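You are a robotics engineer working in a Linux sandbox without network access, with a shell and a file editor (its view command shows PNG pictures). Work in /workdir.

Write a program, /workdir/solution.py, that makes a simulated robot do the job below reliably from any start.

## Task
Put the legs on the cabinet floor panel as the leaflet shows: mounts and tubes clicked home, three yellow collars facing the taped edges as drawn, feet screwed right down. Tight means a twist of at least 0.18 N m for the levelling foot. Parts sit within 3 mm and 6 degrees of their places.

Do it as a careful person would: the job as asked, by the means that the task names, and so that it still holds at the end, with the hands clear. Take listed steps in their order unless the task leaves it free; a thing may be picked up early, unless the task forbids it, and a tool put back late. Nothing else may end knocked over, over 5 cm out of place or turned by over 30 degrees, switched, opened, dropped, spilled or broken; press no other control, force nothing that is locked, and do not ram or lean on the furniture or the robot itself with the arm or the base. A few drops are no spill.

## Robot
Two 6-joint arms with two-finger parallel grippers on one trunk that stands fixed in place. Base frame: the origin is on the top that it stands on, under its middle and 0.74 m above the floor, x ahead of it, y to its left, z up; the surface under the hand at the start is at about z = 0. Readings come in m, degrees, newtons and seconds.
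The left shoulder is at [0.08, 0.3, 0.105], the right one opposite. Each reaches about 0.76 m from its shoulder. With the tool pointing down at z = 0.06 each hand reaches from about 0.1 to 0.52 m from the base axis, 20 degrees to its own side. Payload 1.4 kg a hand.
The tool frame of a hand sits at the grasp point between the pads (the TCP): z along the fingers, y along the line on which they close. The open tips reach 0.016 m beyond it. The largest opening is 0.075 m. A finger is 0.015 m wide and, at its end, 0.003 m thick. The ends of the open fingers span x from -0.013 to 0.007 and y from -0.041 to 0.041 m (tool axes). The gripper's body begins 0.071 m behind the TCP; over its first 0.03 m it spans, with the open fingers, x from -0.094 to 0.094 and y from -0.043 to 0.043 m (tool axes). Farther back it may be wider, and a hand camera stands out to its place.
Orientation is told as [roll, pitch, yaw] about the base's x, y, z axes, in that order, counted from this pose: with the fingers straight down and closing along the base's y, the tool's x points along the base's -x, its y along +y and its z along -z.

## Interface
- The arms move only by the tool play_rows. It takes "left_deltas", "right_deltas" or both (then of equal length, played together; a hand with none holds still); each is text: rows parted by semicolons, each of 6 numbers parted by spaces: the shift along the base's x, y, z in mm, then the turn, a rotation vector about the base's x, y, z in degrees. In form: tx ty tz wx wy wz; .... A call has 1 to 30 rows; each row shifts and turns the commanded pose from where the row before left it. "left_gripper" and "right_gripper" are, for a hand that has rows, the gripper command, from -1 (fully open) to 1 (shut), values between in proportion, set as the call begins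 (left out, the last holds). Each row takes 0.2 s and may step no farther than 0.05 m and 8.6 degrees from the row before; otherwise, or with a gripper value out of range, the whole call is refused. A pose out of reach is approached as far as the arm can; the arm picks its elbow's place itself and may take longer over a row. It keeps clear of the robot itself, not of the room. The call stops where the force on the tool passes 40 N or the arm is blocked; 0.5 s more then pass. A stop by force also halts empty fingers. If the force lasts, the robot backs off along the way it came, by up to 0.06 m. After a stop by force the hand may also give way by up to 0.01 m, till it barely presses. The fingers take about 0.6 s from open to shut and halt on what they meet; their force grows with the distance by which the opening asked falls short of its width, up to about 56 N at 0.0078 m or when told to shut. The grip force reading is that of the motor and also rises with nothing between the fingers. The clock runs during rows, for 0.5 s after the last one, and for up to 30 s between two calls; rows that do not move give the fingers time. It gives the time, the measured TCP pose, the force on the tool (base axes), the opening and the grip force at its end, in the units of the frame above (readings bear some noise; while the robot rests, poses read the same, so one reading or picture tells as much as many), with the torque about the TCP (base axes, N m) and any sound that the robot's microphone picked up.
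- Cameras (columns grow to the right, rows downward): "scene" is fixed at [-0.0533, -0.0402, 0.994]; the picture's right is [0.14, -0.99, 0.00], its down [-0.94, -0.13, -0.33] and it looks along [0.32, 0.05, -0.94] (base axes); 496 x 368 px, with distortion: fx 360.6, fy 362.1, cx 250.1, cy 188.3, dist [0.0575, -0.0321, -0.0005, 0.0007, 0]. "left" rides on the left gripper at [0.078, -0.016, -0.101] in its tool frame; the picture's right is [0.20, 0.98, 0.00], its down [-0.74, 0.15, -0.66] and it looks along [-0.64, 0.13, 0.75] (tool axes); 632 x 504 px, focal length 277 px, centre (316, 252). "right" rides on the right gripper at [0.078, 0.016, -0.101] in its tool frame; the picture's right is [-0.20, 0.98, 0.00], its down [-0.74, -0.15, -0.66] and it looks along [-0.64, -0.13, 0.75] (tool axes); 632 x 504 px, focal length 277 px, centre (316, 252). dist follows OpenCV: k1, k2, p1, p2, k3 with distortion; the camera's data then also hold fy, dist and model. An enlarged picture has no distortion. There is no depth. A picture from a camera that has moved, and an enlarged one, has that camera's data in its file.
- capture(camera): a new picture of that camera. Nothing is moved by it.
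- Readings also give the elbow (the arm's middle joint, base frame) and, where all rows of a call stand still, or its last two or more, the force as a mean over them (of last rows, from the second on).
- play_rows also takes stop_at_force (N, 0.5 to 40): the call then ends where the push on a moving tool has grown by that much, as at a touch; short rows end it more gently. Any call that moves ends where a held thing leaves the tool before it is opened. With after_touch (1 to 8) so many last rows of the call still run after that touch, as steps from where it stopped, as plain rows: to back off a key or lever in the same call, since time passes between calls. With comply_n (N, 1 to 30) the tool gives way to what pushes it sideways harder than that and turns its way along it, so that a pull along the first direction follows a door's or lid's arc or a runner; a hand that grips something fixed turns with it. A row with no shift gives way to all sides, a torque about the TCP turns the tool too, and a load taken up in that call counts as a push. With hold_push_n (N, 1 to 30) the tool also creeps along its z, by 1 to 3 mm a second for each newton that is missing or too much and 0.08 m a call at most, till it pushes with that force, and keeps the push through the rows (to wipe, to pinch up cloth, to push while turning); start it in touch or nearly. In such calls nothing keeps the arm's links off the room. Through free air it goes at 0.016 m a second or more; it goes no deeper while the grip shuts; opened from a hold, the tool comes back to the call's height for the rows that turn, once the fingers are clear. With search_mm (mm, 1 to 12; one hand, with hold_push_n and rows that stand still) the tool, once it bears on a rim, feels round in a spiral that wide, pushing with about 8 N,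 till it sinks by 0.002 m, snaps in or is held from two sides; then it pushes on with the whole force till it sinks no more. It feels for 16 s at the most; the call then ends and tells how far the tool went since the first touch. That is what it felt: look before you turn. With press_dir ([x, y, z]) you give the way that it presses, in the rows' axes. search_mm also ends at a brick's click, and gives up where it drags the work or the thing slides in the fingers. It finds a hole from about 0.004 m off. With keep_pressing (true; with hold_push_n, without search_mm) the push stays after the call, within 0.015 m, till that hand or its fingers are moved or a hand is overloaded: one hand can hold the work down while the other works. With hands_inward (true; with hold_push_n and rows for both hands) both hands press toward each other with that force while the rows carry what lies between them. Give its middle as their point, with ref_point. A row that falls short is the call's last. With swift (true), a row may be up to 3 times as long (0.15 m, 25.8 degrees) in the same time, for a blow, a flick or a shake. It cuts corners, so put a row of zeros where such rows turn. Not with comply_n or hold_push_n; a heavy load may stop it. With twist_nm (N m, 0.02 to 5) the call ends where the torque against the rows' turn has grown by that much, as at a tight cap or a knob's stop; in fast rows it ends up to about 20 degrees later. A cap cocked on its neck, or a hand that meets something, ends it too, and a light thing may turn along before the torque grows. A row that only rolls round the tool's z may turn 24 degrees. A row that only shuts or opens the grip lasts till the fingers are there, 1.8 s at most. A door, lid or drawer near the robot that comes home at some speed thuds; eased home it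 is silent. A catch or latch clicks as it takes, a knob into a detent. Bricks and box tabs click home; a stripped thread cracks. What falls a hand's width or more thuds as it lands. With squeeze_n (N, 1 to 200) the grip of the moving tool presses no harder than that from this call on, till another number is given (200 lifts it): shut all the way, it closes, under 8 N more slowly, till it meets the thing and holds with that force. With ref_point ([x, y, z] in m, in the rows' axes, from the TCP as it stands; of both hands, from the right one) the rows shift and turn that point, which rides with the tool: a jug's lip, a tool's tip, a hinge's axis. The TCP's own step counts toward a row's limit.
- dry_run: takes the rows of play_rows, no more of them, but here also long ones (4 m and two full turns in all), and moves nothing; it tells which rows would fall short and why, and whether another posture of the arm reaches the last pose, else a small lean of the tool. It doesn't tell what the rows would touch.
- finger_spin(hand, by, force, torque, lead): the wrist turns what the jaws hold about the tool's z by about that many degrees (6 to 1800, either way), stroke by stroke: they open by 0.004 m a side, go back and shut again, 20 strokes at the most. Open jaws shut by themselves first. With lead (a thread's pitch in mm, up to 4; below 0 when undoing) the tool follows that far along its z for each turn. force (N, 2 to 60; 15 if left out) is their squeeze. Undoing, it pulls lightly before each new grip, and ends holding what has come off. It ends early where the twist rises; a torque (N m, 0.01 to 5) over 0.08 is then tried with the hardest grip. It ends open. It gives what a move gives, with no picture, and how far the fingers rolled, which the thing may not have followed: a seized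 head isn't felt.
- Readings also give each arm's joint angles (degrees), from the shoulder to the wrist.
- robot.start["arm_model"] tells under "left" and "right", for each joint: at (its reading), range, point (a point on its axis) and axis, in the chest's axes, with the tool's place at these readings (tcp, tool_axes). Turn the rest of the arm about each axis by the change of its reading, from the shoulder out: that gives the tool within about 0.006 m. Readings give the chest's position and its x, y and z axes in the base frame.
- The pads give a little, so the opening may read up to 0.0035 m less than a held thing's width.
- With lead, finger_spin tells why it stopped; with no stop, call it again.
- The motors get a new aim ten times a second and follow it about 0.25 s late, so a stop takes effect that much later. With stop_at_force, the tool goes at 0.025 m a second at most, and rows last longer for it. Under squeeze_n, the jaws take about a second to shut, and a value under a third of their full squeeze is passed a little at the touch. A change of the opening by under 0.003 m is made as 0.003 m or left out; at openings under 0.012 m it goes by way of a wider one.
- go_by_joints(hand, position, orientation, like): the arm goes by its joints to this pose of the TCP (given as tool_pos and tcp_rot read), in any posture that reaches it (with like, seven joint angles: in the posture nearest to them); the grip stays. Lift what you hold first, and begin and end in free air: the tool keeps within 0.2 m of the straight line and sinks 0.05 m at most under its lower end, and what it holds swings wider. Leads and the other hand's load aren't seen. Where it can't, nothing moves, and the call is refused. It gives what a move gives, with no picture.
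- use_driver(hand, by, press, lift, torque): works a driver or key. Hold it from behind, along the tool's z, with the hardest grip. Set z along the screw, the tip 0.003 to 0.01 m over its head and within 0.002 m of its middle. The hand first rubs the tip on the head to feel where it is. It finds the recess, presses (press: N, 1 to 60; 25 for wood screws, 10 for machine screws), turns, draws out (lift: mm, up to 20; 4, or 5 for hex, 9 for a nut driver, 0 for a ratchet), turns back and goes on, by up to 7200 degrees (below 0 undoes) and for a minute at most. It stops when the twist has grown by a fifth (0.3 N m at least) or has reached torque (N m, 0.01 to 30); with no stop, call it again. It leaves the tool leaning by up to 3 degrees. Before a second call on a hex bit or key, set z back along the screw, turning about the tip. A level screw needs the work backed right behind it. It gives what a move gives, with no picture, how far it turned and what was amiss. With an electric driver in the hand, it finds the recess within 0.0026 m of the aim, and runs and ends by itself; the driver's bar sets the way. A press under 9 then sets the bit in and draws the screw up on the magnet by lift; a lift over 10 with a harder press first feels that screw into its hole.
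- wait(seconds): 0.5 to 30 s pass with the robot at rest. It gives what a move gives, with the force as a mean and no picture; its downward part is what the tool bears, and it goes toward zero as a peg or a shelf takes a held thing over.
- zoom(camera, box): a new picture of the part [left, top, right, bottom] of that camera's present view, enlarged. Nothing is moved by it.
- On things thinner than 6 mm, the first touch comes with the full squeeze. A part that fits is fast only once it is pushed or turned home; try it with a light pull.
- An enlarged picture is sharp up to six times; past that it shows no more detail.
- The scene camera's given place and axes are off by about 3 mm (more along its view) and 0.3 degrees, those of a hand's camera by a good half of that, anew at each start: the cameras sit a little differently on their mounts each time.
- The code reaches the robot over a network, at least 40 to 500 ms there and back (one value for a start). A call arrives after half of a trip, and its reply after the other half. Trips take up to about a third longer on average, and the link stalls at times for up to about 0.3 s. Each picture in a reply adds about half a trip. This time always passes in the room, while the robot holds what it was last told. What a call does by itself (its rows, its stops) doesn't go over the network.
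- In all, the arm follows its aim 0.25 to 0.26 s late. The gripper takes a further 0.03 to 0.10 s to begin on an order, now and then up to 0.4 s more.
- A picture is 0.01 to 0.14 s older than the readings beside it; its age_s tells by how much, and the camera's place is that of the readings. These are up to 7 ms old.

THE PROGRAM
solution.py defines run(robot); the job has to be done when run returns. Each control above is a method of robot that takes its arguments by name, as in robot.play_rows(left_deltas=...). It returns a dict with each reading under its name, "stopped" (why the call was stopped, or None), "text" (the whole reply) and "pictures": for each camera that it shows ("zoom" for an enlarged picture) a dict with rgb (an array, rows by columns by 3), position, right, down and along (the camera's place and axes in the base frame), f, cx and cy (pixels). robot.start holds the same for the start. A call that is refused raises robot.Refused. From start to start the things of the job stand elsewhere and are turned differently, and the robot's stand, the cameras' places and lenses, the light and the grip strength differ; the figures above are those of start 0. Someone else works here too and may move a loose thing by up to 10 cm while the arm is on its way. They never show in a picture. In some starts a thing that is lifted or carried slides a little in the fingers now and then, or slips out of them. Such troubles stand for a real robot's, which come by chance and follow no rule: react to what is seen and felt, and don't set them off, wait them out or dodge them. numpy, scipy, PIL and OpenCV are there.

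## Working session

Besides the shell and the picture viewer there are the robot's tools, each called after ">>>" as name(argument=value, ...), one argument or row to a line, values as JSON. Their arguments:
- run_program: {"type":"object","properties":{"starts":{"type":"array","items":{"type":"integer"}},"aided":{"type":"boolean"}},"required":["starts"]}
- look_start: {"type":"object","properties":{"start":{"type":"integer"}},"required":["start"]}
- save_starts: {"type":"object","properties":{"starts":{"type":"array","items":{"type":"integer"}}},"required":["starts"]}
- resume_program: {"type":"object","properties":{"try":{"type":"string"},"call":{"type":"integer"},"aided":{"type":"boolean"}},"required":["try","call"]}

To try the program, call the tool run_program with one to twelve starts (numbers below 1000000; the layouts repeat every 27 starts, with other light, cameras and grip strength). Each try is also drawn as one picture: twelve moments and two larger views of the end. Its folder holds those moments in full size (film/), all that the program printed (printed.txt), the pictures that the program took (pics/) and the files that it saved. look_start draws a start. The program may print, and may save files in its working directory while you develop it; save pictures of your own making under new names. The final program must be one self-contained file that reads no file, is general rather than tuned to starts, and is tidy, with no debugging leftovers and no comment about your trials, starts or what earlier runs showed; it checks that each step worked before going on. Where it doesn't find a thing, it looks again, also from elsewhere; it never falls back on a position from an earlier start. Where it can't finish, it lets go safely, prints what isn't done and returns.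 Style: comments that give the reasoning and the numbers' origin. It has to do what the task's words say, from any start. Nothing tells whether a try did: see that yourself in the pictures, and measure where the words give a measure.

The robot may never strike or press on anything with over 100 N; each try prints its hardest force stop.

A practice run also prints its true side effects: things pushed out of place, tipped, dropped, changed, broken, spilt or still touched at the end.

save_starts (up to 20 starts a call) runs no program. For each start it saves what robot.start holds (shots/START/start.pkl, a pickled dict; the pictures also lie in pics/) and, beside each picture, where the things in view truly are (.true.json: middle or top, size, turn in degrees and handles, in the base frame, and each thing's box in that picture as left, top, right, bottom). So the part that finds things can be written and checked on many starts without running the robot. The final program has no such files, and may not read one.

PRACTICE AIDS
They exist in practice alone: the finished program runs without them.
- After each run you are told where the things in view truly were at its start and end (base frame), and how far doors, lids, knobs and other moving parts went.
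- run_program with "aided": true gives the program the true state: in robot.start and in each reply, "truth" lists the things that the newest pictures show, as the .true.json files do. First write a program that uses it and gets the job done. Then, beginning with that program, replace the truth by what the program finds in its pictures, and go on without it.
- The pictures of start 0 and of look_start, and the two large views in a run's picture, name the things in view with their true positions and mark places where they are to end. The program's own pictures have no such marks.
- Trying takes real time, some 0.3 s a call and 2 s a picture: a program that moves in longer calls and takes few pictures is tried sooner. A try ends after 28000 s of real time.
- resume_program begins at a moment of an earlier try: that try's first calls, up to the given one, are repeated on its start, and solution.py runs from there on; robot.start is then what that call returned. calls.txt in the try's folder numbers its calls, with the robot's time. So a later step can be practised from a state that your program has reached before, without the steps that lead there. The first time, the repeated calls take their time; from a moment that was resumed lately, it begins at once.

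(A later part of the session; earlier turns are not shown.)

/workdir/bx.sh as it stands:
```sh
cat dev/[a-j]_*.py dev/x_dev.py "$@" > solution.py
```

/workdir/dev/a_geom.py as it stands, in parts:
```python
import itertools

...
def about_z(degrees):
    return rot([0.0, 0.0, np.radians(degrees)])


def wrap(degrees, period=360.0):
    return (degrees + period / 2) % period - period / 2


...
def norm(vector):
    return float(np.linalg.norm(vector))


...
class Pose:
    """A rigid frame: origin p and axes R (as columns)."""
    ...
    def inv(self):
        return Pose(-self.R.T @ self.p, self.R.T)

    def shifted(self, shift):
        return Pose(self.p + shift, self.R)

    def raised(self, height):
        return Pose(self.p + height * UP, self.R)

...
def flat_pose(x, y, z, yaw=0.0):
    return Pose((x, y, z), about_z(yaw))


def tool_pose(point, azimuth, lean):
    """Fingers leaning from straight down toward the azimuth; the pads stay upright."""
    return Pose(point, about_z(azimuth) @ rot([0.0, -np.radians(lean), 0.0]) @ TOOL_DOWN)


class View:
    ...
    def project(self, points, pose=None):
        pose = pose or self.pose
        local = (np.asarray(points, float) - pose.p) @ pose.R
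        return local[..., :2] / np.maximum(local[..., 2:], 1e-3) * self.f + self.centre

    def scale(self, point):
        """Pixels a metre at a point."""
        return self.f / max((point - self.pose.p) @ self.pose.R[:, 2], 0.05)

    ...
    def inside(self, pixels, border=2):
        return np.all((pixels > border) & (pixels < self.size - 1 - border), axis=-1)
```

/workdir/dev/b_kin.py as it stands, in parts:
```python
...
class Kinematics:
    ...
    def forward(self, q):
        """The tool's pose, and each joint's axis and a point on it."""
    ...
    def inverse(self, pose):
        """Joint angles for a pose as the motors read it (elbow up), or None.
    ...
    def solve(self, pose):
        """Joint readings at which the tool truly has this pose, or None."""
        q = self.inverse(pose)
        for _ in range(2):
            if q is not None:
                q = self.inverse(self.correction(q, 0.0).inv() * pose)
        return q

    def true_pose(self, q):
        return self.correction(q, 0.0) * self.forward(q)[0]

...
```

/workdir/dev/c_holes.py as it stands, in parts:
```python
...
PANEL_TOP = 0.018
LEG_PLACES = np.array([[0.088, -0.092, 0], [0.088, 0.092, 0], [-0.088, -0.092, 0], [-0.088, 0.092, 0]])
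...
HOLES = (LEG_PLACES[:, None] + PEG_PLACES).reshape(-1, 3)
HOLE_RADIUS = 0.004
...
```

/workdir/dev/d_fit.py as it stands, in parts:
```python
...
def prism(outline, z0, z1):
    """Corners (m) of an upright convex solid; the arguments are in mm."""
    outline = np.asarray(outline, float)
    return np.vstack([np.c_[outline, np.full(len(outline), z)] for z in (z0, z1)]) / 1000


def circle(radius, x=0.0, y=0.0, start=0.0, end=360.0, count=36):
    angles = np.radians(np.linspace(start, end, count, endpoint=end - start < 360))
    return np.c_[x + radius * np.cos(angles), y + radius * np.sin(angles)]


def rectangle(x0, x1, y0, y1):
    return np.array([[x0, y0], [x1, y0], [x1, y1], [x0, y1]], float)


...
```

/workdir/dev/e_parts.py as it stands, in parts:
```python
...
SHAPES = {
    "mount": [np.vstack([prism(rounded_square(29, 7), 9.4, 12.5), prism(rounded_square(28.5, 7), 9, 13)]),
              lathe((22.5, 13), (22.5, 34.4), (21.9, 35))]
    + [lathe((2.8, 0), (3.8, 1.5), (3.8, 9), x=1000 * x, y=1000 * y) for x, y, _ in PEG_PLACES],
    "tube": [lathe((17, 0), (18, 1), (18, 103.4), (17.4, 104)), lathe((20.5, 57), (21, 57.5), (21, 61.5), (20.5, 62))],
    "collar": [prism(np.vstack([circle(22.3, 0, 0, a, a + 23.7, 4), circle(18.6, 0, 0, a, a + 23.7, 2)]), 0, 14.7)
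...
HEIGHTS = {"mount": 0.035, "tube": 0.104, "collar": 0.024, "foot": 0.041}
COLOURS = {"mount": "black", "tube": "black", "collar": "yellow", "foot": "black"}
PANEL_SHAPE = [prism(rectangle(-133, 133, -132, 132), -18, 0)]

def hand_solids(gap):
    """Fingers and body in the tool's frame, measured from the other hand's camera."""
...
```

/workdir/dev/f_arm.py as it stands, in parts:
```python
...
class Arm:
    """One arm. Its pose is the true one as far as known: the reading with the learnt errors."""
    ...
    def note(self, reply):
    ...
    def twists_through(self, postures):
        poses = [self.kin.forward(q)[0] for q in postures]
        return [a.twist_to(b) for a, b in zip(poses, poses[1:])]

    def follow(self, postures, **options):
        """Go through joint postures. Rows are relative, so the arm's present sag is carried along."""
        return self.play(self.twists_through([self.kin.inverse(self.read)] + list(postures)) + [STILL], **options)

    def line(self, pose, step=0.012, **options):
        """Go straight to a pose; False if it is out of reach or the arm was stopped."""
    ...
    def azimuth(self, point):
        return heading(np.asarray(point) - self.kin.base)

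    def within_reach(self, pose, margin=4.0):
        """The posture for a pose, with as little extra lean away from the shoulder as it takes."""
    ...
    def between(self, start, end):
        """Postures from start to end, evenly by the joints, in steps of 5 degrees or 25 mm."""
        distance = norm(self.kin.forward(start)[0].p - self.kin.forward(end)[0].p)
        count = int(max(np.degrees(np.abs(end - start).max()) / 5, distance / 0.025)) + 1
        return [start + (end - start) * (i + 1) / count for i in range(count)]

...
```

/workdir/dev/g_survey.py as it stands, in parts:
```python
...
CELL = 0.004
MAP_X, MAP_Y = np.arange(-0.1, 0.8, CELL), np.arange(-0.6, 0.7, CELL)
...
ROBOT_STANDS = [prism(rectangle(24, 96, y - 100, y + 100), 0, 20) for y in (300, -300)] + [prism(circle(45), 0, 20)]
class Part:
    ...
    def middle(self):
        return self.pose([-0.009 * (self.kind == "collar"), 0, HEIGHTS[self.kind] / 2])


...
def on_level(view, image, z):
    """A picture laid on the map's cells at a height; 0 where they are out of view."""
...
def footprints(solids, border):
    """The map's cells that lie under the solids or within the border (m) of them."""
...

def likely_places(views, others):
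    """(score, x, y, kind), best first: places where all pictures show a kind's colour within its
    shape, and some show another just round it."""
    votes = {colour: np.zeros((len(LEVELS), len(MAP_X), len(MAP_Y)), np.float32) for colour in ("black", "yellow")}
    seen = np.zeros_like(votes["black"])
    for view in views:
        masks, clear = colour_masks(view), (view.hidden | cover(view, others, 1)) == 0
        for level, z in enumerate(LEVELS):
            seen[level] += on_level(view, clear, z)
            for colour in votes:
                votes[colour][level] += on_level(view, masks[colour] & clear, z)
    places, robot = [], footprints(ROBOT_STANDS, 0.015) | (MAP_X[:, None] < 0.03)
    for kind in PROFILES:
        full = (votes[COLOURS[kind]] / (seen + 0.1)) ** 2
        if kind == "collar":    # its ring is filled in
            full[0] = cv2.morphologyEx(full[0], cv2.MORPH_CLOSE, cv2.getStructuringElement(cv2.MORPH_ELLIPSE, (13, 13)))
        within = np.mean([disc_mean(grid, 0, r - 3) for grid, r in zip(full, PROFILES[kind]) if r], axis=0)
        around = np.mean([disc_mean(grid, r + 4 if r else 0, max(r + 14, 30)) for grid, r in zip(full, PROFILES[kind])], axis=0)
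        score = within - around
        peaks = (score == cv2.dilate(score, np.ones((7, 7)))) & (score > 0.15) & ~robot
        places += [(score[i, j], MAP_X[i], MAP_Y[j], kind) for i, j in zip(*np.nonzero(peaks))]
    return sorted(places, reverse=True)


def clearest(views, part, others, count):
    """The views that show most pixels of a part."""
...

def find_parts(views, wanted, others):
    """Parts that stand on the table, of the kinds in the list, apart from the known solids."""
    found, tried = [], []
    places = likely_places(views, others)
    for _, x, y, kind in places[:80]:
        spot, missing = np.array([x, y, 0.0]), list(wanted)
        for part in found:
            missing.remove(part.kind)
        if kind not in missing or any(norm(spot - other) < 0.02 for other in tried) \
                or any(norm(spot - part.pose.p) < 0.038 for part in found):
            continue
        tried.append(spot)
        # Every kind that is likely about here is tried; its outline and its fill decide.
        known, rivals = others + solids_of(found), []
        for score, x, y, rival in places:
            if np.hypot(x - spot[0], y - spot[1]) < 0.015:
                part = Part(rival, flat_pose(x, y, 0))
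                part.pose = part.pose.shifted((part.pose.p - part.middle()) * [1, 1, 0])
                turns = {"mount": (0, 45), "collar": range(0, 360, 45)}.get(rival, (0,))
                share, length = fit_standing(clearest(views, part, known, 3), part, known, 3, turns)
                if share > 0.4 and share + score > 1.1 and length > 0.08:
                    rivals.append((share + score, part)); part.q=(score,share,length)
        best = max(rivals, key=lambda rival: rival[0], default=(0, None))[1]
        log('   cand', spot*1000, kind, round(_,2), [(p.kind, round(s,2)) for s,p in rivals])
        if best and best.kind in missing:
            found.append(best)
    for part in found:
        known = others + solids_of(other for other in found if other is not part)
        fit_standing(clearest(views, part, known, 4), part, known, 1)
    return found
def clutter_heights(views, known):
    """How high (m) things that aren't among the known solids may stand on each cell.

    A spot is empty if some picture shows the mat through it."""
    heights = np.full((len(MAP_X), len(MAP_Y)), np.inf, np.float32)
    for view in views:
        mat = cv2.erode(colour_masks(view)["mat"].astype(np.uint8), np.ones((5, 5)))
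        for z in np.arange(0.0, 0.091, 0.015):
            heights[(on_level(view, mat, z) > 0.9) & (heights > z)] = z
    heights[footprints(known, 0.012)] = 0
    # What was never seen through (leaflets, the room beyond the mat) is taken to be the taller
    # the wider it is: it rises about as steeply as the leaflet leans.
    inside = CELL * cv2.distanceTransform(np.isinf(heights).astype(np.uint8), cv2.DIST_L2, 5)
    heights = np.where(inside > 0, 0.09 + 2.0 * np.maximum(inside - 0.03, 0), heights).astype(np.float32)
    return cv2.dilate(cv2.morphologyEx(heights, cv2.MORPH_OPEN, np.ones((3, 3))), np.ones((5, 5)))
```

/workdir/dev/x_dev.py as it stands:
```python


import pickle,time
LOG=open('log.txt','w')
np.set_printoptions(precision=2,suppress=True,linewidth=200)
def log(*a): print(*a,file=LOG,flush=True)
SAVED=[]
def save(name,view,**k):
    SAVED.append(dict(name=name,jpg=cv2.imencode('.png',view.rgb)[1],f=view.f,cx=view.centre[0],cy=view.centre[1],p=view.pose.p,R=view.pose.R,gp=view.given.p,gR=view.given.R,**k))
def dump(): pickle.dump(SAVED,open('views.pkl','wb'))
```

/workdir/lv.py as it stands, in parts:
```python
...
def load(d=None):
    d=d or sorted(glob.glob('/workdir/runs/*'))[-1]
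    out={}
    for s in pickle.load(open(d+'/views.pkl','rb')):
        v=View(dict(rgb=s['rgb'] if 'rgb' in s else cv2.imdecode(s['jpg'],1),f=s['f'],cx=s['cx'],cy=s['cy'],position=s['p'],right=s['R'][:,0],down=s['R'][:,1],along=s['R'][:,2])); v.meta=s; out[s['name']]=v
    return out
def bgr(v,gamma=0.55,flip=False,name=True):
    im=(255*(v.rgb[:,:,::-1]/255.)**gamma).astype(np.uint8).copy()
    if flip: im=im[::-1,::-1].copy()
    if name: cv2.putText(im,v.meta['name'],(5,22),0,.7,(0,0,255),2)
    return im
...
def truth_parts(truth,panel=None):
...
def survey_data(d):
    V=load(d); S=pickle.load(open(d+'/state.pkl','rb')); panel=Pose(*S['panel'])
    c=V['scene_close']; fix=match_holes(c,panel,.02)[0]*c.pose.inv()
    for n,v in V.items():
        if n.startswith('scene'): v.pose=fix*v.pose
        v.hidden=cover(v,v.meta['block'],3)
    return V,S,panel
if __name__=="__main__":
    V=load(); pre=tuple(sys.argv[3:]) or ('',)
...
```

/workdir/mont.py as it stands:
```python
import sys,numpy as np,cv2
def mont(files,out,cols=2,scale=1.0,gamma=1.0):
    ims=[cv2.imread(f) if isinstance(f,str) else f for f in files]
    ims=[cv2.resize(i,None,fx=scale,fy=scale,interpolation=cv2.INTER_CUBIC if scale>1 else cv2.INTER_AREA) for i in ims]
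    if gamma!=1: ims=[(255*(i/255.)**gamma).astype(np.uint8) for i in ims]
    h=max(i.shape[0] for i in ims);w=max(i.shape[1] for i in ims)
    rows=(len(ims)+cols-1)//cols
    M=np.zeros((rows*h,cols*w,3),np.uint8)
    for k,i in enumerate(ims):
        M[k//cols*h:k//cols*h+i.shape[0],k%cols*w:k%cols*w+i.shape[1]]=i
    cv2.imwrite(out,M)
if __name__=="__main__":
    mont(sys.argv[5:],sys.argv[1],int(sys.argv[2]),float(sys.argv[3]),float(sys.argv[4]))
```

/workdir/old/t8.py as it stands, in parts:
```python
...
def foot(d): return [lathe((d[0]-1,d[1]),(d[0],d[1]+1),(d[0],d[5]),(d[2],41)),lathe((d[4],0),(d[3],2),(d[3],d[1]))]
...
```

```bash
cd /workdir && python3 - <<'EOF'
s=open('dev/g_survey.py').read()
s=s.replace("if share > 0.4 and share + score > 1.1 and length > 0.08:","if share > 0.5 and share + score > 1.22 and length > 0.1:")
s=s.replace("; part.q=(score,share,length)","")
# parts may stand on the panel too
s=s.replace("def likely_places(views, others):","def likely_places(views, others, on_panel):")
s=s.replace('''    """(score, x, y, kind), best first: places where all pictures show a kind's colour within its
    shape, and some show another just round it."""
''','''    """(score, x, y, z, kind), best first: places where all pictures show a kind's colour within
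    its shape, and some show another just round it."""
    def laid(view, mask, z):
        return np.where(on_panel, on_level(view, mask, z + PANEL_TOP), on_level(view, mask, z))

''')
s=s.replace("seen[level] += on_level(view, clear, z)","seen[level] += laid(view, clear, z)").replace("votes[colour][level] += on_level(view, masks[colour] & clear, z)","votes[colour][level] += laid(view, masks[colour] & clear, z)")
s=s.replace("places += [(score[i, j], MAP_X[i], MAP_Y[j], kind) for i, j in zip(*np.nonzero(peaks))]","places += [(score[i, j], MAP_X[i], MAP_Y[j], PANEL_TOP * on_panel[i, j], kind) for i, j in zip(*np.nonzero(peaks))]")
s=s.replace('''def find_parts(views, wanted, others):
    """Parts that stand on the table, of the kinds in the list, apart from the known solids."""''','''def find_parts(views, wanted, panel, others):
    """Parts that stand on the table or the panel, of the kinds in the list, apart from the known solids."""''')
s=s.replace("places = likely_places(views, others)","places = likely_places(views, others, footprints([panel(PANEL_SHAPE)], 0))")
s=s.replace('''    for _, x, y, kind in places[:80]:
        spot, missing = np.array([x, y, 0.0]), list(wanted)''','''    for _, x, y, z, kind in places[:80]:
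        spot, missing = np.array([x, y, z]), list(wanted)''')
s=s.replace("for score, x, y, rival in places:","for score, x, y, z, rival in places:").replace("Part(rival, flat_pose(x, y, 0))","Part(rival, flat_pose(x, y, z))")
s=s.replace("    heights[footprints(known, 0.012)] = 0\n","    heights[footprints(known, 0.012)] = 0\n    plates = footprints(ROBOT_STANDS, 0.03)\n    heights[plates] = np.minimum(heights[plates], 0.02)\n")
open('dev/g_survey.py','w').write(s)
s=open('dev/e_parts.py').read()
s=s.replace("PANEL_SHAPE = [prism(rectangle(-133, 133, -132, 132), -18, 0)]","PANEL_SHAPE = prism(rectangle(-133, 133, -132, 132), -18, 0)")
open('dev/e_parts.py','w').write(s)
EOF
cat > dev/h_plan.py <<'EOF'


# How each kind is held and where it goes. Lengths in m, from the part's origin or the table.
#   grasp: the TCP's height on the part; the fingertips, 0.016 beyond it, then clear what is below.
#   opening: about 0.01 a side more than its width.   width: what the fingers read on it.
#   turns: the tool's azimuths on it that meet round, bare wall.   period: its symmetry.
#   seat: its height when home.   entry: how far above home it meets the rim that it goes into.
Handling = collections.namedtuple("Handling", "grasp opening width turns period seat entry")
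HANDLING = {
    "mount": Handling(0.035, 0.062, 0.0422, [a + b for a in (0, 90, 180, 270) for b in (-10, 0, 10)], 90, 0.009, 0.009),
    "tube": Handling(0.092, 0.054, 0.0343, list(range(0, 360, 10)), 10, 0.022, 0.022),
    "collar": Handling(0.0195, 0.062, 0.0415, [a + b for a in (0, 180) for b in range(-30, 31, 10)], 360, 0.084, 0.042),
    "foot": Handling(0.036, 0.072, 0.0525, list(range(0, 360, 10)), 10, 0.099, 0.027),
}
# As the leaflet draws it: the two collars at the FRONT tape face it, the far one at the END tape faces that.
COLLAR_YAWS = {0: 90.0, 2: 0.0, 3: 0.0}
LEANS = (-20, -10, 0, 8, 15, 20, 25, 30, 35, 42, 50)
HOVER = 0.04      # from this far above its grasp the open fingers clear any part's top
STROKE = 40       # degrees to either side while screwing
# (x, y, radius, top) of the arms' shoulders, the camera's pole and its foot.
ROBOT_POSTS = [(0.06, 0.3, 0.06, 0.16), (0.06, -0.3, 0.06, 0.16), (0, 0, 0.025, 1.0), (0, 0, 0.048, 0.06)]

Move = collections.namedtuple("Move", "cost arm part grasp goal leg")


def filled(box):
    """Points at most 15 mm apart throughout a solid with two rings of four corners."""
    corners = box[[0, 1, 3, 2, 4, 5, 7, 6]].reshape(2, 2, 2, 3)
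    for axis in range(3):
        low, high = np.take(corners, 0, axis), np.take(corners, 1, axis)
        corners = np.linspace(low, high, int(np.linalg.norm(high - low, axis=-1).max() / 0.015) + 2, axis=axis)
    return corners.reshape(-1, 3)


def hand_points(arm, gap):
    """The fingers, the gripper's body, the wrist and the camera, in the tool's frame."""
    wrist, camera = prism(rectangle(-35, 35, -35, 35), -190, -130), prism(rectangle(-19, 19, -19, 19), -34, 4)
    return np.vstack([filled(box) for box in hand_solids(gap) + [wrist, arm.lens_place(camera)]])


def posts_of(part):
    """Upright cylinders (x, y, radius, top) that hold a part."""
    x, y, _ = part.middle()
    base, top = part.pose.p[2], part.pose.p[2] + HEIGHTS[part.kind]
    return {"mount": [(x, y, 0.036, base + 0.013), (x, y, 0.023, top)], "tube": [(x, y, 0.021, top)],
            "collar": [(x, y, 0.03, top)], "foot": [(x, y, 0.027, top)]}[part.kind]


def shortfall(have, want, unit):
    return (max(want - have, 0.0) / unit) ** 2


class Bench:
    """What is known of the table: the panel, the parts on it and off it, and other things."""

    def __init__(self, panel):
        self.panel = panel
        self.fitted = [{} for _ in LEG_PLACES]    # for each leg, kind: pose in the panel's frame
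        self.loose = []
        self.clutter = np.zeros((len(MAP_X), len(MAP_Y)))

    def seat(self, kind, leg):
        yaw = COLLAR_YAWS[leg] if kind == "collar" else 0.0
        return self.panel * flat_pose(*LEG_PLACES[leg, :2], HANDLING[kind].seat - PANEL_TOP, yaw)

    def open_legs(self, kind):
        return [leg for leg in (COLLAR_YAWS if kind == "collar" else range(4)) if kind not in self.fitted[leg]]

    def fitted_parts(self, but_leg=None):
        return [Part(kind, self.panel * pose) for leg, parts in enumerate(self.fitted) if leg != but_leg
                for kind, pose in parts.items()]

    def pieces(self):
        """The panel with all that is fitted to it, as pieces in its own frame, from the back to the front."""
        solids = {"black": [], "yellow": []}
        for leg, parts in enumerate(self.fitted):
            if not parts:
                solids["black"] += [prism(circle(1000 * HOLE_RADIUS, *1000 * hole[:2]), 0, 0) for hole in HOLES[4 * leg:4 * leg + 4]]
            for kind, pose in parts.items():    # a mount's pegs are out of sight
                solids[COLOURS[kind]] += [pose(solid) for solid in SHAPES[kind][:2 if kind == "mount" else None]]
        return [("white", [PANEL_SHAPE[4:]])] + [piece for piece in solids.items() if piece[1]]

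    def posts(self, but_part=None, but_leg=None):
        parts = [part for part in self.loose if part is not but_part] + self.fitted_parts(but_leg)
        return np.array(ROBOT_POSTS + [post for part in parts for post in posts_of(part)])

    def clearance(self, points, posts, floor_weight=1.0):
        """How far (m) the points stay from what is known, and how far above what may be there."""
        aside = np.hypot(points[:, 0, None] - posts[:, 0], points[:, 1, None] - posts[:, 1]) - posts[:, 2]
        local = self.panel.inv()(points)
        known = min(np.maximum(aside, points[:, 2, None] - posts[:, 3]).min(), floor_weight * points[:, 2].min(),
                    np.maximum(np.abs(local[:, :2]).max(1) - PANEL_SHAPE.max(), floor_weight * local[:, 2]).min())
        cells = np.clip(np.round((points[:, :2] - [MAP_X[0], MAP_Y[0]]) / CELL).astype(int), 0, np.array(self.clutter.shape) - 1)
        heights = self.clutter[cells[:, 0], cells[:, 1]]
        return known, np.where(heights > 0, points[:, 2] - heights, 1.0).min()

    def stance_cost(self, arm, pose, rise, points, posts):
        """How awkward it is to work with the tool at a pose and up to rise above it; inf if it can't be."""
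        # The top is tried a little farther out, to leave room for corrections.
        top = pose.raised(rise).shifted(about_z(arm.azimuth(pose.p)) @ [0.008, 0, 0])
        if min(arm.kin.margin(arm.kin.inverse(end)) for end in (top, pose)) < -5:
            return np.inf
        # Heights over the table are known better than distances aside, and a touch there is harmless.
        known, unknown = self.clearance(pose(points), posts, floor_weight=5.0)
        margin = min(arm.kin.margin(arm.kin.solve(end)) for end in (top, pose)) if known > 0.002 else 0.0
        if margin < 2:
            return np.inf
        return shortfall(margin, 10, 6) + shortfall(known, 0.013, 0.005) + min(shortfall(unknown, 0.005, 0.01), 8.0)

    def stances(self, arms, kind, pose, rise, posts, turns=range(0, 360, 10)):
        """Costs of holding a part at a pose, by arm, lean and tens of degrees of azimuth on the part."""
        costs = np.full((len(arms), len(LEANS), 36), np.inf)
        for a, arm in enumerate(arms):
            points = hand_points(arm, HANDLING[kind].opening)
            for turn in turns if norm(pose.p - arm.kin.base) < 0.68 else ():
                askew = abs(wrap(pose.yaw + turn - arm.azimuth(pose.p)))
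                for b, lean in enumerate(LEANS if askew < 115 else ()):
                    cost = self.stance_cost(arm, pose * grasp_on(kind, turn, lean), rise, points, posts)
                    costs[a, b, turn // 10] = cost + (lean / 35) ** 2 + (askew / 80) ** 2
        return costs

    def resting_places(self, part):
        """Where a part could be set down on the way: on the panel between the legs, or on bare mat."""
        places = [self.panel([x, y, 0]) for x in (-0.08, -0.04, 0, 0.04) for y in (-0.08, -0.04, 0, 0.04, 0.08)
                  if min(abs(x), abs(y)) < 0.02]
        places += [self.panel([x, y, -PANEL_TOP]) for x in np.arange(-0.13, 0.1, 0.06) for y in (-0.19, 0.19)]
        places += [self.panel([-0.19, y, -PANEL_TOP]) for y in (-0.1, -0.05, 0, 0.05)] + [part.pose.p]
        ring, posts = np.c_[circle(0.038, count=12), np.full(12, 0.01)], self.posts(part)
        return [place for place in places if min(self.clearance(place + ring, posts, 5.0)) > 0.003]

    def next_move(self, arms, kind, banned):
        """The best move toward fitting the parts of a kind, or None; banned(arm, part, grasp) is left out."""
        handling = HANDLING[kind]
        parts, legs = [part for part in self.loose if part.kind == kind], self.open_legs(kind)
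        takes = [self.stances(arms, kind, part.pose, HOVER, self.posts(part), handling.turns) for part in parts]
        for part, take in zip(parts, takes):
            for a, b, k in zip(*np.nonzero(np.isfinite(take))):
                take[a, b, k] += 20 * banned(arms[a], part.pose * grasp_on(kind, 10 * k, LEANS[b]))
        puts = [self.stances(arms, kind, self.seat(kind, leg), handling.entry + 0.012, self.posts(but_leg=leg)) for leg in legs]

        def move(take, put, part, goal, leg):
            cost, (a, b, turn, more) = cheapest(take, put, handling)
            return Move(cost, arms[a], part, grasp_on(kind, turn, LEANS[b]), goal * flat_pose(0, 0, 0, more), leg)

        direct = {(i, j): move(takes[i], puts[j], parts[i], self.seat(kind, leg), leg)
                  for i in range(len(parts)) for j, leg in enumerate(legs)}
        if not direct:
            return None
        # Parts are dealt to legs so that few need a second move, and the easiest goes first.
        count = min(len(parts), len(legs))
        deals = [list(zip(some, order)) for some in itertools.combinations(range(len(parts)), count)
                 for order in itertools.permutations(range(len(legs)), count)]
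        deal = min(deals, key=lambda pairs: sum(min(direct[pair].cost, 9.0) for pair in pairs))
        best = min((direct[pair] for pair in deal), key=lambda found: found.cost)
        if best.cost > 5.0:    # else no two moves would be better
            for i, j in deal:
                for place in self.resting_places(parts[i]):
                    rests = self.stances(arms, kind, Pose(place), HOVER, self.posts(parts[i]), range(0, 360, 10))
                    for yaw in range(0, handling.period, 10):
                        rest = np.roll(rests, -yaw // 10, axis=2)
                        first = move(takes[i], rest, parts[i], flat_pose(*place, yaw), None)
                        cost = first.cost + cheapest(rest, puts[j], handling)[0] + 2.0
                        if cost < best.cost:
                            best = first._replace(cost=cost)
                if best.cost < 8.0:
                    break
        return best if np.isfinite(best.cost) else None

    def route(self, arm, goal, points, posts):
        """Postures up, across and down to a pose, at the height that keeps the points clearest."""
        def column(pose, start):
            postures = [start]
            for height in np.arange(0.02, 0.3 - pose.p[2], 0.02):
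                posture = arm.within_reach(pose.raised(height))
                if posture is None:
                    break
                postures.append(posture)
            return postures

        end = arm.within_reach(goal, 1.0)
        if end is None:
            return None
        up, down, best = column(arm.pose, arm.kin.inverse(arm.read)), column(goal, end), (np.inf, None)
        for height in np.arange(min(arm.pose.p[2], goal.p[2]), 0.3, 0.02):
            rise, fall = (postures[:max(round((height - pose.p[2]) / 0.02), 0) + 1]
                          for postures, pose in ((up, arm.pose), (down, goal)))
            across = arm.between(rise[-1], fall[-1])
            # On the way the arm trails and sags by up to 0.015 m.
            gaps = [self.clearance(arm.kin.true_pose(q)(points), posts) for q in across]
            cost = 3 * height + max(shortfall(known, 0.03, 0.01) + min(shortfall(unknown, 0.02, 0.02), 4) for known, unknown in gaps)
            if cost < best[0] and min(known for known, _ in gaps) > 0:
                best = (cost, (rise[1:], across, fall[-2::-1] if len(fall) > 1 else []))
            if cost < 3 * height + 0.05:
                break
        return best[1]


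def grasp_on(kind, turn, lean):
    """The tool's pose in the part's frame."""
    return tool_pose((0, 0, HANDLING[kind].grasp), turn, lean)


def cheapest(take, put, handling):
    """The least cost of one grasp at both ends, and its arm, lean, turn and the part's extra turn."""
    extras = range(0, 360, handling.period)
    turns = np.array(handling.turns) // 10 % 36
    costs = np.array([(take + np.roll(put, -extra // 10, axis=2))[:, :, turns] for extra in extras])
    e, a, b, k = np.unravel_index(costs.argmin(), costs.shape)
    return costs.min(), (a, b, 10 * turns[k], extras[e])
EOF
sed -i 's/^import itertools/import collections\nimport itertools/' dev/a_geom.py
cat > t2.py <<'EOF'
from lv import *
import lv,time,json
lv.log=lambda *a:None
class Fake: pass
def setup(n):
    r=Fake(); r.start=pickle.load(open(f'shots/{n}/start.pkl','rb'))
    arms=[Arm(r,s,[]) for s in('left','right')]
    T={}
    for f in glob.glob(f'shots/{n}/**/*.true.json',recursive=True):
        J=json.load(open(f)); J=J if isinstance(J,list) else J.get('things',J)
        for t in J: T[(t['name'],tuple(t['centre']))]=t
    panel,parts=truth_parts(list(T.values())); b=Bench(panel); b.loose=[Part(k,P) for k,P in parts]
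    for d in glob.glob(f'runs/017_start{n}/map.pkl'):
        M=pickle.load(open(d,'rb')); b.clutter=M['H']; b.clutter[footprints(ROBOT_STANDS,.03)]=.02
    return arms,b
def put(a,q):
    a.q=q; a.read=a.kin.forward(q)[0]; a.pose=a.kin.true_pose(q)
if __name__=='__main__':
  for n in map(int,sys.argv[1:]):
    arms,b=setup(n); t=time.time(); out=[]
    for kind in HANDLING:
        for it in range(10):
            if not b.open_legs(kind): break
            m=b.next_move(arms,kind,lambda *a:0)
            if m is None: out.append(kind+' NONE%d'%len([p for p in b.loose if p.kind==kind])); break
            a=m.arm; lean=round(np.degrees(np.arcsin(m.grasp.R[2,0]*-1))*-1)
            put(a,a.kin.solve((m.part.pose*m.grasp).raised(.0)))
            pts=np.vstack([hand_points(a,HANDLING[kind].width),m.grasp.inv()(np.vstack(SHAPES[kind])[::3])])
            goal=(m.goal*m.grasp).raised(HANDLING[kind].entry+.012 if m.leg is not None else .015)
            r=b.route(a,goal,pts,b.posts(m.part))
            cl=min(b.clearance(a.kin.true_pose(q)(pts),b.posts(m.part))[0] for q in r[1]) if r else -1
            out.append(f"{kind[0]}{'~' if m.leg is None else m.leg}{a.side[0].upper()}{-lean}:{m.cost:.1f}"+(f"({cl*1000:.0f})" if cl<.02 else ''))
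            if m.leg is None: m.part.pose=m.goal
            else: b.loose.remove(m.part); b.fitted[m.leg][kind]=b.panel.inv()*m.goal
    print(n,round(time.time()-t),' '.join(out),flush=True)
EOF
python3 t2.py 0 1 2 3 4 5 6 7 8 9 > /tmp/a.txt & python3 t2.py 10 11 12 13 14 15 16 17 18 19 > /tmp/b.txt; wait; cat /tmp/a.txt /tmp/b.txt
```

```text
0 37 m2L0:0.1 m1L0:0.2 m3L-10:0.6 m0L15:0.8 t2R8:0.1 t0R15:0.4 t3R20:0.8 t1L30:1.5 c3L8:0.4 c2L15:0.6 c0L20:1.5 f2R8:0.3 f3L8:0.4 f0R20:0.7 f1L20:0.7
1 44 m1L0:0.0 m3L15:0.8 m2L0:0.9 mount NONE1 t2R15:0.4 t3L20:0.8 t1L25:1.0 t0R42:2.9 c2L8:0.4 c3L8:0.4 c0L20:4.3 f3L8:0.3 f1L15:0.4 f2L15:0.4 f0L20:0.8
2 37 m1L0:0.1 m2L-10:1.0 m0L15:1.2 m3L-10:1.6 t2R15:0.6 t1L20:0.7 t0R25:1.0 t3R35:2.0 c3L8:1.1 c0L35:2.6 c2L8:3.4 f1L15:0.4 f3L15:0.4 f2R15:0.4 f0L20:0.7
3 34 m1L8:0.2 m2L0:0.5 m3L-20:0.9 m0L20:1.0 t2R8:0.1 t0R20:0.7 t3R20:0.7 t1R42:2.9 c3L8:0.6 c2L15:0.8 c0L30:1.9 f3L8:0.2 f2R15:0.5 f0R25:1.0 f1L25:1.3
4 43 m2L0:0.2 m1L8:0.3 m0L20:1.7 m3L-10:1.7 t2R8:0.1 t0R20:0.7 t3R25:1.0 t1L35:2.1 c3L8:0.4 c2L20:1.4 c~L0:4.7 c0R25:2.4 f2R15:0.4 f3L15:0.4 f1L20:0.7 f0R25:1.1
5 36 m1L0:0.1 m2L0:0.1 m3L0:0.4 m0L8:0.4 t2R15:0.4 t3L20:0.7 t0R25:1.2 t1L30:1.5 c2L8:0.4 c3L8:0.6 c0L20:2.3 f3L8:0.3 f1L15:0.4 f2R15:0.5 f0L20:0.7
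6 40 m2L0:0.0 m0L15:0.6 m1L-10:1.1 m3L-20:1.4(20) t2R8:0.1 t0R15:0.4 t3R20:0.7 t1R35:2.0 c3L8:0.2 c2L15:0.8 c0L25:1.4 f2R8:0.4 f1L15:0.4 f0R15:0.6 f3L20:0.8
7 70 m0L15:0.9 m2L0:1.0 m3L0:5.6 m1L0:8.1 t2R15:0.4 t1L20:0.7 t0R25:1.0 t3L30:1.7 c0L15:0.8 c3L8:2.0 c2L8:8.5 f1L15:0.4 f3L15:0.5 f0L20:0.7 f2L8:1.4
8 39 m3L0:0.2 m2L0:0.4 m1L0:0.5 m0L20:0.8 t2R8:0.1 t0R15:0.4 t3R20:0.7 t1R35:2.0 c2L15:1.3 c3L8:1.8 c0L30:1.9 f2R8:0.3 f1L15:0.4 f3L8:0.4 f0R20:0.7
9 33 m2L8:0.2 m3L0:0.2 m1L8:0.4 m0R15:0.4 t2R8:0.1 t3R20:0.7 t0R20:0.8 t1R42:2.9 c3L8:0.4 c2L20:1.4 c0L35:2.5 f3L8:0.2 f2R15:0.4 f0R30:2.0 f1L35:2.4
10 36 m1L0:0.2 m0L15:0.5 m2L-10:1.6 m3L-20:1.6(17) t2R8:0.1 t0R15:0.5 t3R25:1.0 t1L35:2.0 c3L20:1.1 c2L15:1.1 c0L30:2.1 f3L8:0.2 f2R15:0.4 f0R20:0.7 f1L20:0.7
11 46 m1L0:0.0 m2L0:0.1 m3L0:0.2 mount NONE1 t2R15:0.4 t1L20:0.7 t0R20:0.7 t3L25:1.2 c2L8:0.3 c3L8:0.9 c0L15:1.5 f3L15:0.4 f1L15:0.4 f2R15:0.4 f0L20:1.2
12 36 m2L0:0.2 m1L0:0.4 m0L25:1.9 m3L-10:2.0 t2R15:0.4 t1L20:0.7 t0R20:0.7 t3R35:2.0 c3L8:1.8 c2L20:2.1 c0L15:2.2 f1L15:0.4 f2L8:0.4 f3L15:0.5 f0L20:0.7
13 52 m1L0:0.0 m2L0:0.1 m3R15:0.4 mount NONE1 t2R8:0.1 t0R15:0.4 t3R20:0.7 t1R35:2.0 c2L15:0.6 c3L8:0.8 c0L20:1.0 f3L8:0.3 f2R8:0.3 f1L20:0.7 f0R20:0.7
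14 48 m3L0:0.1 m2L0:0.1 m1L8:0.6 mount NONE1 t2R8:0.1 t0R20:0.7 t3R25:1.0 t1L35:2.1 c3L8:0.2 c2L15:0.5 c0L30:2.0 f3L8:0.2 f2R15:0.5 f1L20:0.8 f0R25:1.0
15 38 m3L0:0.1 m0L8:0.4 m1L0:0.4 m2L-10:1.0 t2R15:0.4 t3L20:0.7 t0R30:1.5 t1L30:1.5 c3L8:0.2 c2L8:0.4 c0L20:1.3 f3L8:0.3 f1L15:0.4 f2L15:0.4 f0L20:0.7
16 45 m1L0:0.0 m0L8:0.4 m2L0:0.4 m3L-10:0.9 t2R8:0.1 t0R15:0.4 t3R20:0.7 t1R30:1.5 c3L8:0.2 c2L15:0.7(18) c0L20:1.4 f2R8:0.3 f0R15:0.4 f1L15:0.5 f3R25:1.3
17 39 m2L0:0.1 m1L8:0.3 m3L-10:0.6 m0L20:0.8 t2R8:0.1 t0R20:0.7 t3R25:1.0 t1L30:1.5 c3L8:0.5 c2L15:0.6 c0L30:1.9 f2R15:0.4 f3L8:0.8 f0R25:1.0 f1L15:1.1
18 45 m1L0:0.0 m2L0:0.2 m0R8:0.7 m3L-20:1.2 t2R8:0.1 t0R15:0.5 t3R20:0.9 t1R35:2.0 c3L8:0.2 c2L15:0.5 c0L25:2.1 f3L15:0.5 f2R8:0.6 f0R15:0.7 f1L20:0.8
19 47 m1L0:0.1 m2L8:0.3 m3R15:0.4 m0L15:1.5 t2R8:0.1 t0R15:0.4 t3R20:0.7 t1L30:1.5 c3L8:0.5 c2L15:0.8 c~L0:3.6 c0L25:1.1 f2R8:0.3 f3L15:0.4 f1L15:0.4 f0R20:1.1
```

```bash
cd /workdir && cat > t.py <<'EOF'
from t2 import *
for n in (1,11,13,14,7):
    arms,b=setup(n); a=arms[0]
    p=min([p for p in b.loose if p.kind=='mount'],key=lambda p:norm(p.pose.p-a.kin.base)); print(n,p.pose.p*1000,p.pose.yaw,'r',norm((p.pose.p-a.kin.base)[:2]),'az',a.azimuth(p.pose.p),'panel',b.panel.p*1000)
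    b.loose=[q for q in b.loose if q.kind!='mount']; pts=hand_points(a,.062)
    for turn in (0,90,180,270):
        for lean in (-30,-20,-10,0,10):
            P=p.pose*grasp_on('mount',turn,lean); q=a.kin.inverse(P); q2=a.kin.inverse(P.raised(.04))
            if abs(wrap(p.pose.yaw+turn-a.azimuth(P.p)))<125 and n in(1,13,14): print('   ',round(wrap(p.pose.yaw+turn-a.azimuth(P.p))),lean,None if q is None else np.degrees(q).round(),round(a.kin.margin(q),1),round(a.kin.margin(q2),1),np.array(b.clearance(P(pts),b.posts(),5)).round(3)*1000)
print(np.degrees(a.kin.limits).round())
EOF
python3 t.py
```

```text
1 [157. 302.   0.] -10.0 r 0.0971205951382095 az 1.1799727909943036 panel [345. 148.  18.]
    -11 -30 [  5.   6. 133.  71.  92.  -4.] 17.3 7.2 [ -0. 131.]
    -11 -20 [  4.  -5. 137.  67.  92.  -5.] 20.9 10.4 [-15. 124.]
    -11 -10 [  4. -16. 142.  64.  91.  -6.] 24.0 13.5 [-26. 114.]
    -11 0 [  2. -28. 146.  62.  90.  -8.] 26.3 16.1 [-40. 100.]
    -11 10 [  0. -41. 150.  60.  88. -10.] 24.6 18.3 [-51.  62.]
    79 -30 [-46.  -6. 144.  67.  74.  30.] 21.1 9.8 [-9. -2.]
    79 -20 [-41. -17. 146.  66.  78.  37.] 22.0 10.9 [-15.  -2.]
    79 -10 [-34. -27. 148.  66.  83.  46.] 22.3 11.8 [-21.  -2.]
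    79 0 [-23. -36. 150.  66.  90.  57.] 21.9 12.1 [-25.  -1.]
    79 10 [ -9. -41. 150.  68.  99.  70.] 20.3 11.1 [-26.  -2.]
    -101 -30 [ 57. -14. 150.  66. 110. -39.] 21.5 9.5 [-26.  -2.]
    -101 -20 [ 50. -25. 151.  67. 105. -48.] 20.9 9.7 [-26.  -2.]
    -101 -10 [ 39. -35. 152.  68.  99. -60.] 20.0 9.8 [-26.  -2.]
    -101 0 [ 25. -41. 151.  69.  90. -75.] 18.7 9.2 [-26.  -1.]
    -101 10 [  7. -42. 150.  72.  80. -93.] 16.3 7.2 [-26.  -2.]
11 [168. 323.   0.] 7.0 r 0.11051972674595248 az 12.01147838636545 panel [288. 131.  18.]
13 [155. 301.   0.] 3.0000000000000004 r 0.09500336836133759 az 0.48247937019484 panel [282.  62.  18.]
    3 -30 [ -2.   6. 133.  71.  89.   1.] 17.2 7.1 [  -1. 1000.]
    3 -20 [ -2.  -5. 138.  67.  90.   1.] 20.7 10.3 [ -15. 1000.]
    3 -10 [ -2. -16. 142.  64.  90.   1.] 23.7 13.2 [ -26. 1000.]
    3 0 [ -1. -28. 146.  62.  90.   2.] 25.9 15.8 [ -40. 1000.]
    3 10 [ -1. -41. 151.  61.  90.   2.] 24.5 17.9 [ -50. 1000.]
    93 -30 [-54. -11. 148.  67.  72.  35.] 21.3 9.5 [ -23. 1000.]
    93 -20 [-48. -22. 150.  67.  76.  43.] 21.2 10.0 [ -26. 1000.]
    93 -10 [-39. -32. 150.  67.  82.  54.] 20.6 10.3 [ -26. 1000.]
    93 0 [-26. -39. 151.  68.  90.  67.] 19.5 10.0 [ -26. 1000.]
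    93 10 [ -9. -42. 151.  71. 100.  84.] 17.4 8.3 [ -26. 1000.]
    -87 -30 [ 50.  -9. 147.  67. 108. -33.] 21.2 9.6 [ -19. 1000.]
    -87 -20 [ 44. -20. 148.  67. 103. -41.] 21.5 10.3 [ -23. 1000.]
    -87 -10 [ 36. -30. 150.  67.  98. -51.] 21.2 10.7 [ -26. 1000.]
    -87 0 [ 24. -38. 150.  68.  90. -63.] 20.2 10.6 [ -26. 1000.]
    -87 10 [  8. -42. 151.  70.  80. -79.] 18.3 9.2 [ -26. 1000.]
14 [165. 286.   0.] 10.0 r 0.10573097937690733 az -7.6089673131713065 panel [356.  54.  18.]
    18 -30 [ -2.   8. 131.  71.  86.   7.] 17.2 7.2 [  10. 1000.]
    18 -20 [ -1.  -3. 136.  67.  87.   9.] 21.1 10.7 [  -6. 1000.]
    18 -10 [  0. -14. 140.  63.  88.  10.] 24.5 14.1 [ -19. 1000.]
    18 0 [  2. -26. 145.  61.  90.  12.] 27.2 17.1 [ -26. 1000.]
    18 10 [  6. -38. 149.  59.  93.  15.] 25.6 19.5 [ -29. 1000.]
    108 -30 [-52. -16. 152.  66.  68.  44.] 22.5 10.4 [ -20. 1000.]
    108 -20 [-43. -27. 152.  66.  73.  55.] 21.7 10.5 [ -20. 1000.]
    108 -10 [-32. -35. 152.  67.  81.  68.] 20.7 10.5 [ -20. 1000.]
    108 0 [-17. -40. 151.  69.  90.  83.] 19.2 9.7 [ -20. 1000.]
    108 10 [ -0. -39. 150.  71. 100. 100.] 16.8 7.5 [ -20. 1000.]
    -72 -30 [ 47.  -2. 141.  67. 106. -30.] 21.1 10.1 [   2. 1000.]
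    -72 -20 [ 42. -13. 144.  65. 102. -36.] 22.8 11.8 [  -2. 1000.]
    -72 -10 [ 36. -23. 146.  64.  97. -44.] 23.8 13.2 [  -9. 1000.]
    -72 0 [ 27. -32. 148.  64.  90. -53.] 23.9 14.0 [ -14. 1000.]
    -72 10 [ 15. -39. 149.  65.  81. -65.] 23.0 13.6 [ -19. 1000.]
7 [202. 340.   0.] 18.0 r 0.14755341405741856 az 15.769380747698248 panel [292. 152.  18.]
[[-148.  173.]
 [ -88.  118.]
 [   2.  175.]
 [ -88.   88.]
 [   2.  178.]
 [-118.  118.]]
```

```bash
cd /workdir && cat > dev/e11.py <<'EOF'
def run(robot):
    a=Arm(robot,'left',[]); a.kin.errors*=0; a.note(robot.start)
    a.line(tool_pose(a.pose.p+[-.03,0,.06],0,15))
    a.follow(a.between(a.q,a.kin.solve(tool_pose((.27,.3,.13),0,0))))
    out=[]; shown=0
    for r in (.095,.11,.13,.15):
        for ask in (0,20,45,70,90,-20,-45,-70,-90):
            row=[]
            for lean in (-30,-20,-10,0,10):
                P=tool_pose((.06+r,.3,.035),ask,lean); q=a.kin.inverse(P); q2=a.kin.inverse(P.raised(.04)); q1=a.kin.inverse(tool_pose((.25,.3,.075),ask,min(lean,0)))
                qs=[a.kin.inverse(a.read)]; 
                for t,n in ((q1,8),(q2,8),(q,3)): s=qs[-1]; qs+=[s+(t-s)*(i+1)/n for i in range(n)]
                rows=';'.join(' '.join('%.3f'%v for v in np.r_[1000*t[:3],np.degrees(t[3:])]) for t in a.twists_through(qs))
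                R=robot.dry_run(left_deltas=rows); t=R['text']
                bad='body' in t or 'short' in t and 'no row' not in t
                if shown<6 and (bad or shown<1): log(t[:600]); shown+=1
                out.append((r,ask,lean,t)); row.append('X' if 'body' in t else '.')
            log(r,ask,' '.join(row))
    pickle.dump(out,open('dry.pkl','wb'))
EOF
sh bx.sh dev/e11.py
```

```text
(no output)
```

>>> run_program(
  starts=[1],
)

```text
start 1: the program ran to its end; ended at 55 s after 182 calls; force stops 0; side effects: none; picture: runs/018_start1/film.png
truly, at the start (base frame, m): cabinet floor panel middle [0.345, 0.148, 0.009], turned -87.0 degrees; plinth collar middle [0.406, 0.336, 0.012], turned -71.0 degrees; plinth collar middle [0.404, 0.423, 0.012], turned -111.0 degrees; plinth collar middle [0.478, 0.378, 0.012], turned -4.0 degrees; leg mount middle [0.157, 0.302, 0.018], turned -100.0 degrees; leg tube middle [0.388, -0.037, 0.052], turned -99.0 degrees; levelling foot middle [0.144, 0.007, 0.021], turned -105.0 degrees; leg mount middle [0.151, 0.44, 0.018], turned -114.0 degrees; leg tube middle [0.389, -0.166, 0.052], turned -85.0 degrees; levelling foot middle [0.123, -0.114, 0.021], turned -95.0 degrees; leg mount middle [0.271, 0.346, 0.018], turned -59.0 degrees; leg tube middle [0.451, -0.032, 0.052], turned -96.0 degrees; levelling foot middle [0.299, -0.044, 0.021], turned -104.0 degrees; leg mount middle [0.248, 0.456, 0.018], turned -83.0 degrees; leg tube middle [0.591, -0.072, 0.052], turned -56.0 degrees; levelling foot middle [0.213, -0.079, 0.021], turned -60.0 degrees
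truly, at the end (base frame, m): cabinet floor panel middle [0.345, 0.148, 0.009], turned -87.0 degrees; plinth collar middle [0.406, 0.336, 0.012], turned -71.0 degrees; plinth collar middle [0.404, 0.423, 0.012], turned -111.0 degrees; plinth collar middle [0.478, 0.378, 0.012], turned -4.0 degrees; leg tube middle [0.388, -0.037, 0.052], turned -99.0 degrees; levelling foot middle [0.144, 0.007, 0.021], turned -105.0 degrees; leg mount middle [0.151, 0.44, 0.018], turned -114.0 degrees; leg tube middle [0.389, -0.166, 0.052], turned -85.0 degrees; levelling foot middle [0.123, -0.114, 0.021], turned -95.0 degrees; leg mount middle [0.271, 0.346, 0.018], turned -59.0 degrees; leg tube middle [0.451, -0.032, 0.052], turned -96.0 degrees; levelling foot middle [0.299, -0.044, 0.021], turned -104.0 degrees; leg mount middle [0.248, 0.456, 0.018], turned -83.0 degrees; leg tube middle [0.591, -0.072, 0.052], turned -56.0 degrees; levelling foot middle [0.213, -0.079, 0.021], turned -60.0 degrees; black hob breaker middle [0.345, -0.314, 0.037], turned -90.0 degrees
```

```bash
cd /workdir && cat runs/018*/log.txt | cut -c1-500
```

```text
left hand would fall short: row 19 (row 19: the arm would meet the robot's body; short by 0.012 m and 0.0 degrees; no clear posture reaches the last pose from here; it does with the tool turned by [-9.0, 11.0, 5.0] degrees about the base axes)
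left hand would fall short: row 16, 17, 18, 19 (row 16: the arm would meet the robot's body; short by 0.003 m and 0.0 degrees; no clear posture reaches the last pose from here; it does with the tool turned by [0.0, 15.0, 0.0] degrees about the base axes)
left hand would fall short: row 16, 17, 18, 19 (row 16: the arm would meet the robot's body; short by 0.012 m and 0.0 degrees; no clear posture reaches the last pose from here; it does with the tool turned by [0.0, 30.0, 0.0] degrees about the base axes)
left hand would fall short: row 14, 15, 16, 17, 18, 19 (row 14: the arm would meet the robot's body; short by 0.008 m and 0.0 degrees; no clear posture reaches the last pose from here; it does with the tool turned by [21.0, 21.0, 0.0] degrees about the base axes)
left hand would fall short: row 13, 14, 15, 16, 17, 18, 19 (row 13: the arm would meet the robot's body; short by 0.009 m and 1.0 degrees; no clear posture reaches the last pose from here)
0.095 0 X X X X X
left hand would fall short: row 19 (row 19: the arm would meet the robot's body; short by 0.011 m and 0.0 degrees; no clear posture reaches the last pose from here; it does with the tool turned by [-5.0, 14.0, 0.0] degrees about the base axes)
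0.095 20 . . X X X
0.095 45 . . . X X
0.095 70 X X X X X
0.095 90 X X X X X
0.095 -20 X X X X X
0.095 -45 X X X X X
0.095 -70 X X X X X
0.095 -90 X X X X X
0.11 0 . X X X X
0.11 20 . . . X X
0.11 45 . . . . X
0.11 70 . X X X X
0.11 90 X X X X X
0.11 -20 . X X X X
0.11 -45 . X X X X
0.11 -70 . X X X X
0.11 -90 X X X X X
0.13 0 . . X X X
0.13 20 . . . . X
0.13 45 . . . . .
0.13 70 . . . . X
0.13 90 . . X X X
0.13 -20 . . X X X
0.13 -45 . . . . .
0.13 -70 . . . X X
0.13 -90 . . X X X
0.15 0 . . . X X
0.15 20 . . . . .
0.15 45 . . . . .
0.15 70 . . . . .
0.15 90 . . . . .
0.15 -20 . . . X X
0.15 -45 . . . . .
0.15 -70 . . . . .
0.15 -90 . . . . .
```

```bash
cd /workdir && cat > t.py <<'EOF'
from lv import *
ims=[]
for d,names in (('017_start1',('fanl2','fanl4','call1')),('017_start19',('fanl2','call1','fanl5'))):
    V,S,panel=survey_data('runs/'+d); _,parts=truth_parts(S['truth'],panel)
    for n in names:
        v=V[n]; c=[(v.scale(P.p),v.project(P([0,0,.018]))) for k,P in parts if k=='mount' and v.inside(v.project(P.p),45)]
        if not c: continue
        s,u=max(c,key=lambda c:c[0]); h=int(.05*s); im=cv2.getRectSubPix(bgr(v,.45,name=False),(2*h,2*h),tuple(u)); ims.append(cv2.resize(im,(400,400),interpolation=cv2.INTER_CUBIC)[::-1,::-1])
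V=load('runs/011_start0'); print(list(V))
ims+=[cv2.resize(bgr(V[n],.45,True),(500,400)) for n in ('handm0','afterm0')]
mont(ims,'v/a.png',4,.9)
EOF
python3 t.py
```

```text
['handm0', 'afterm0', 'handm2', 'afterm2', 'handt0', 'aftert0', 'handt2', 'aftert2']
```

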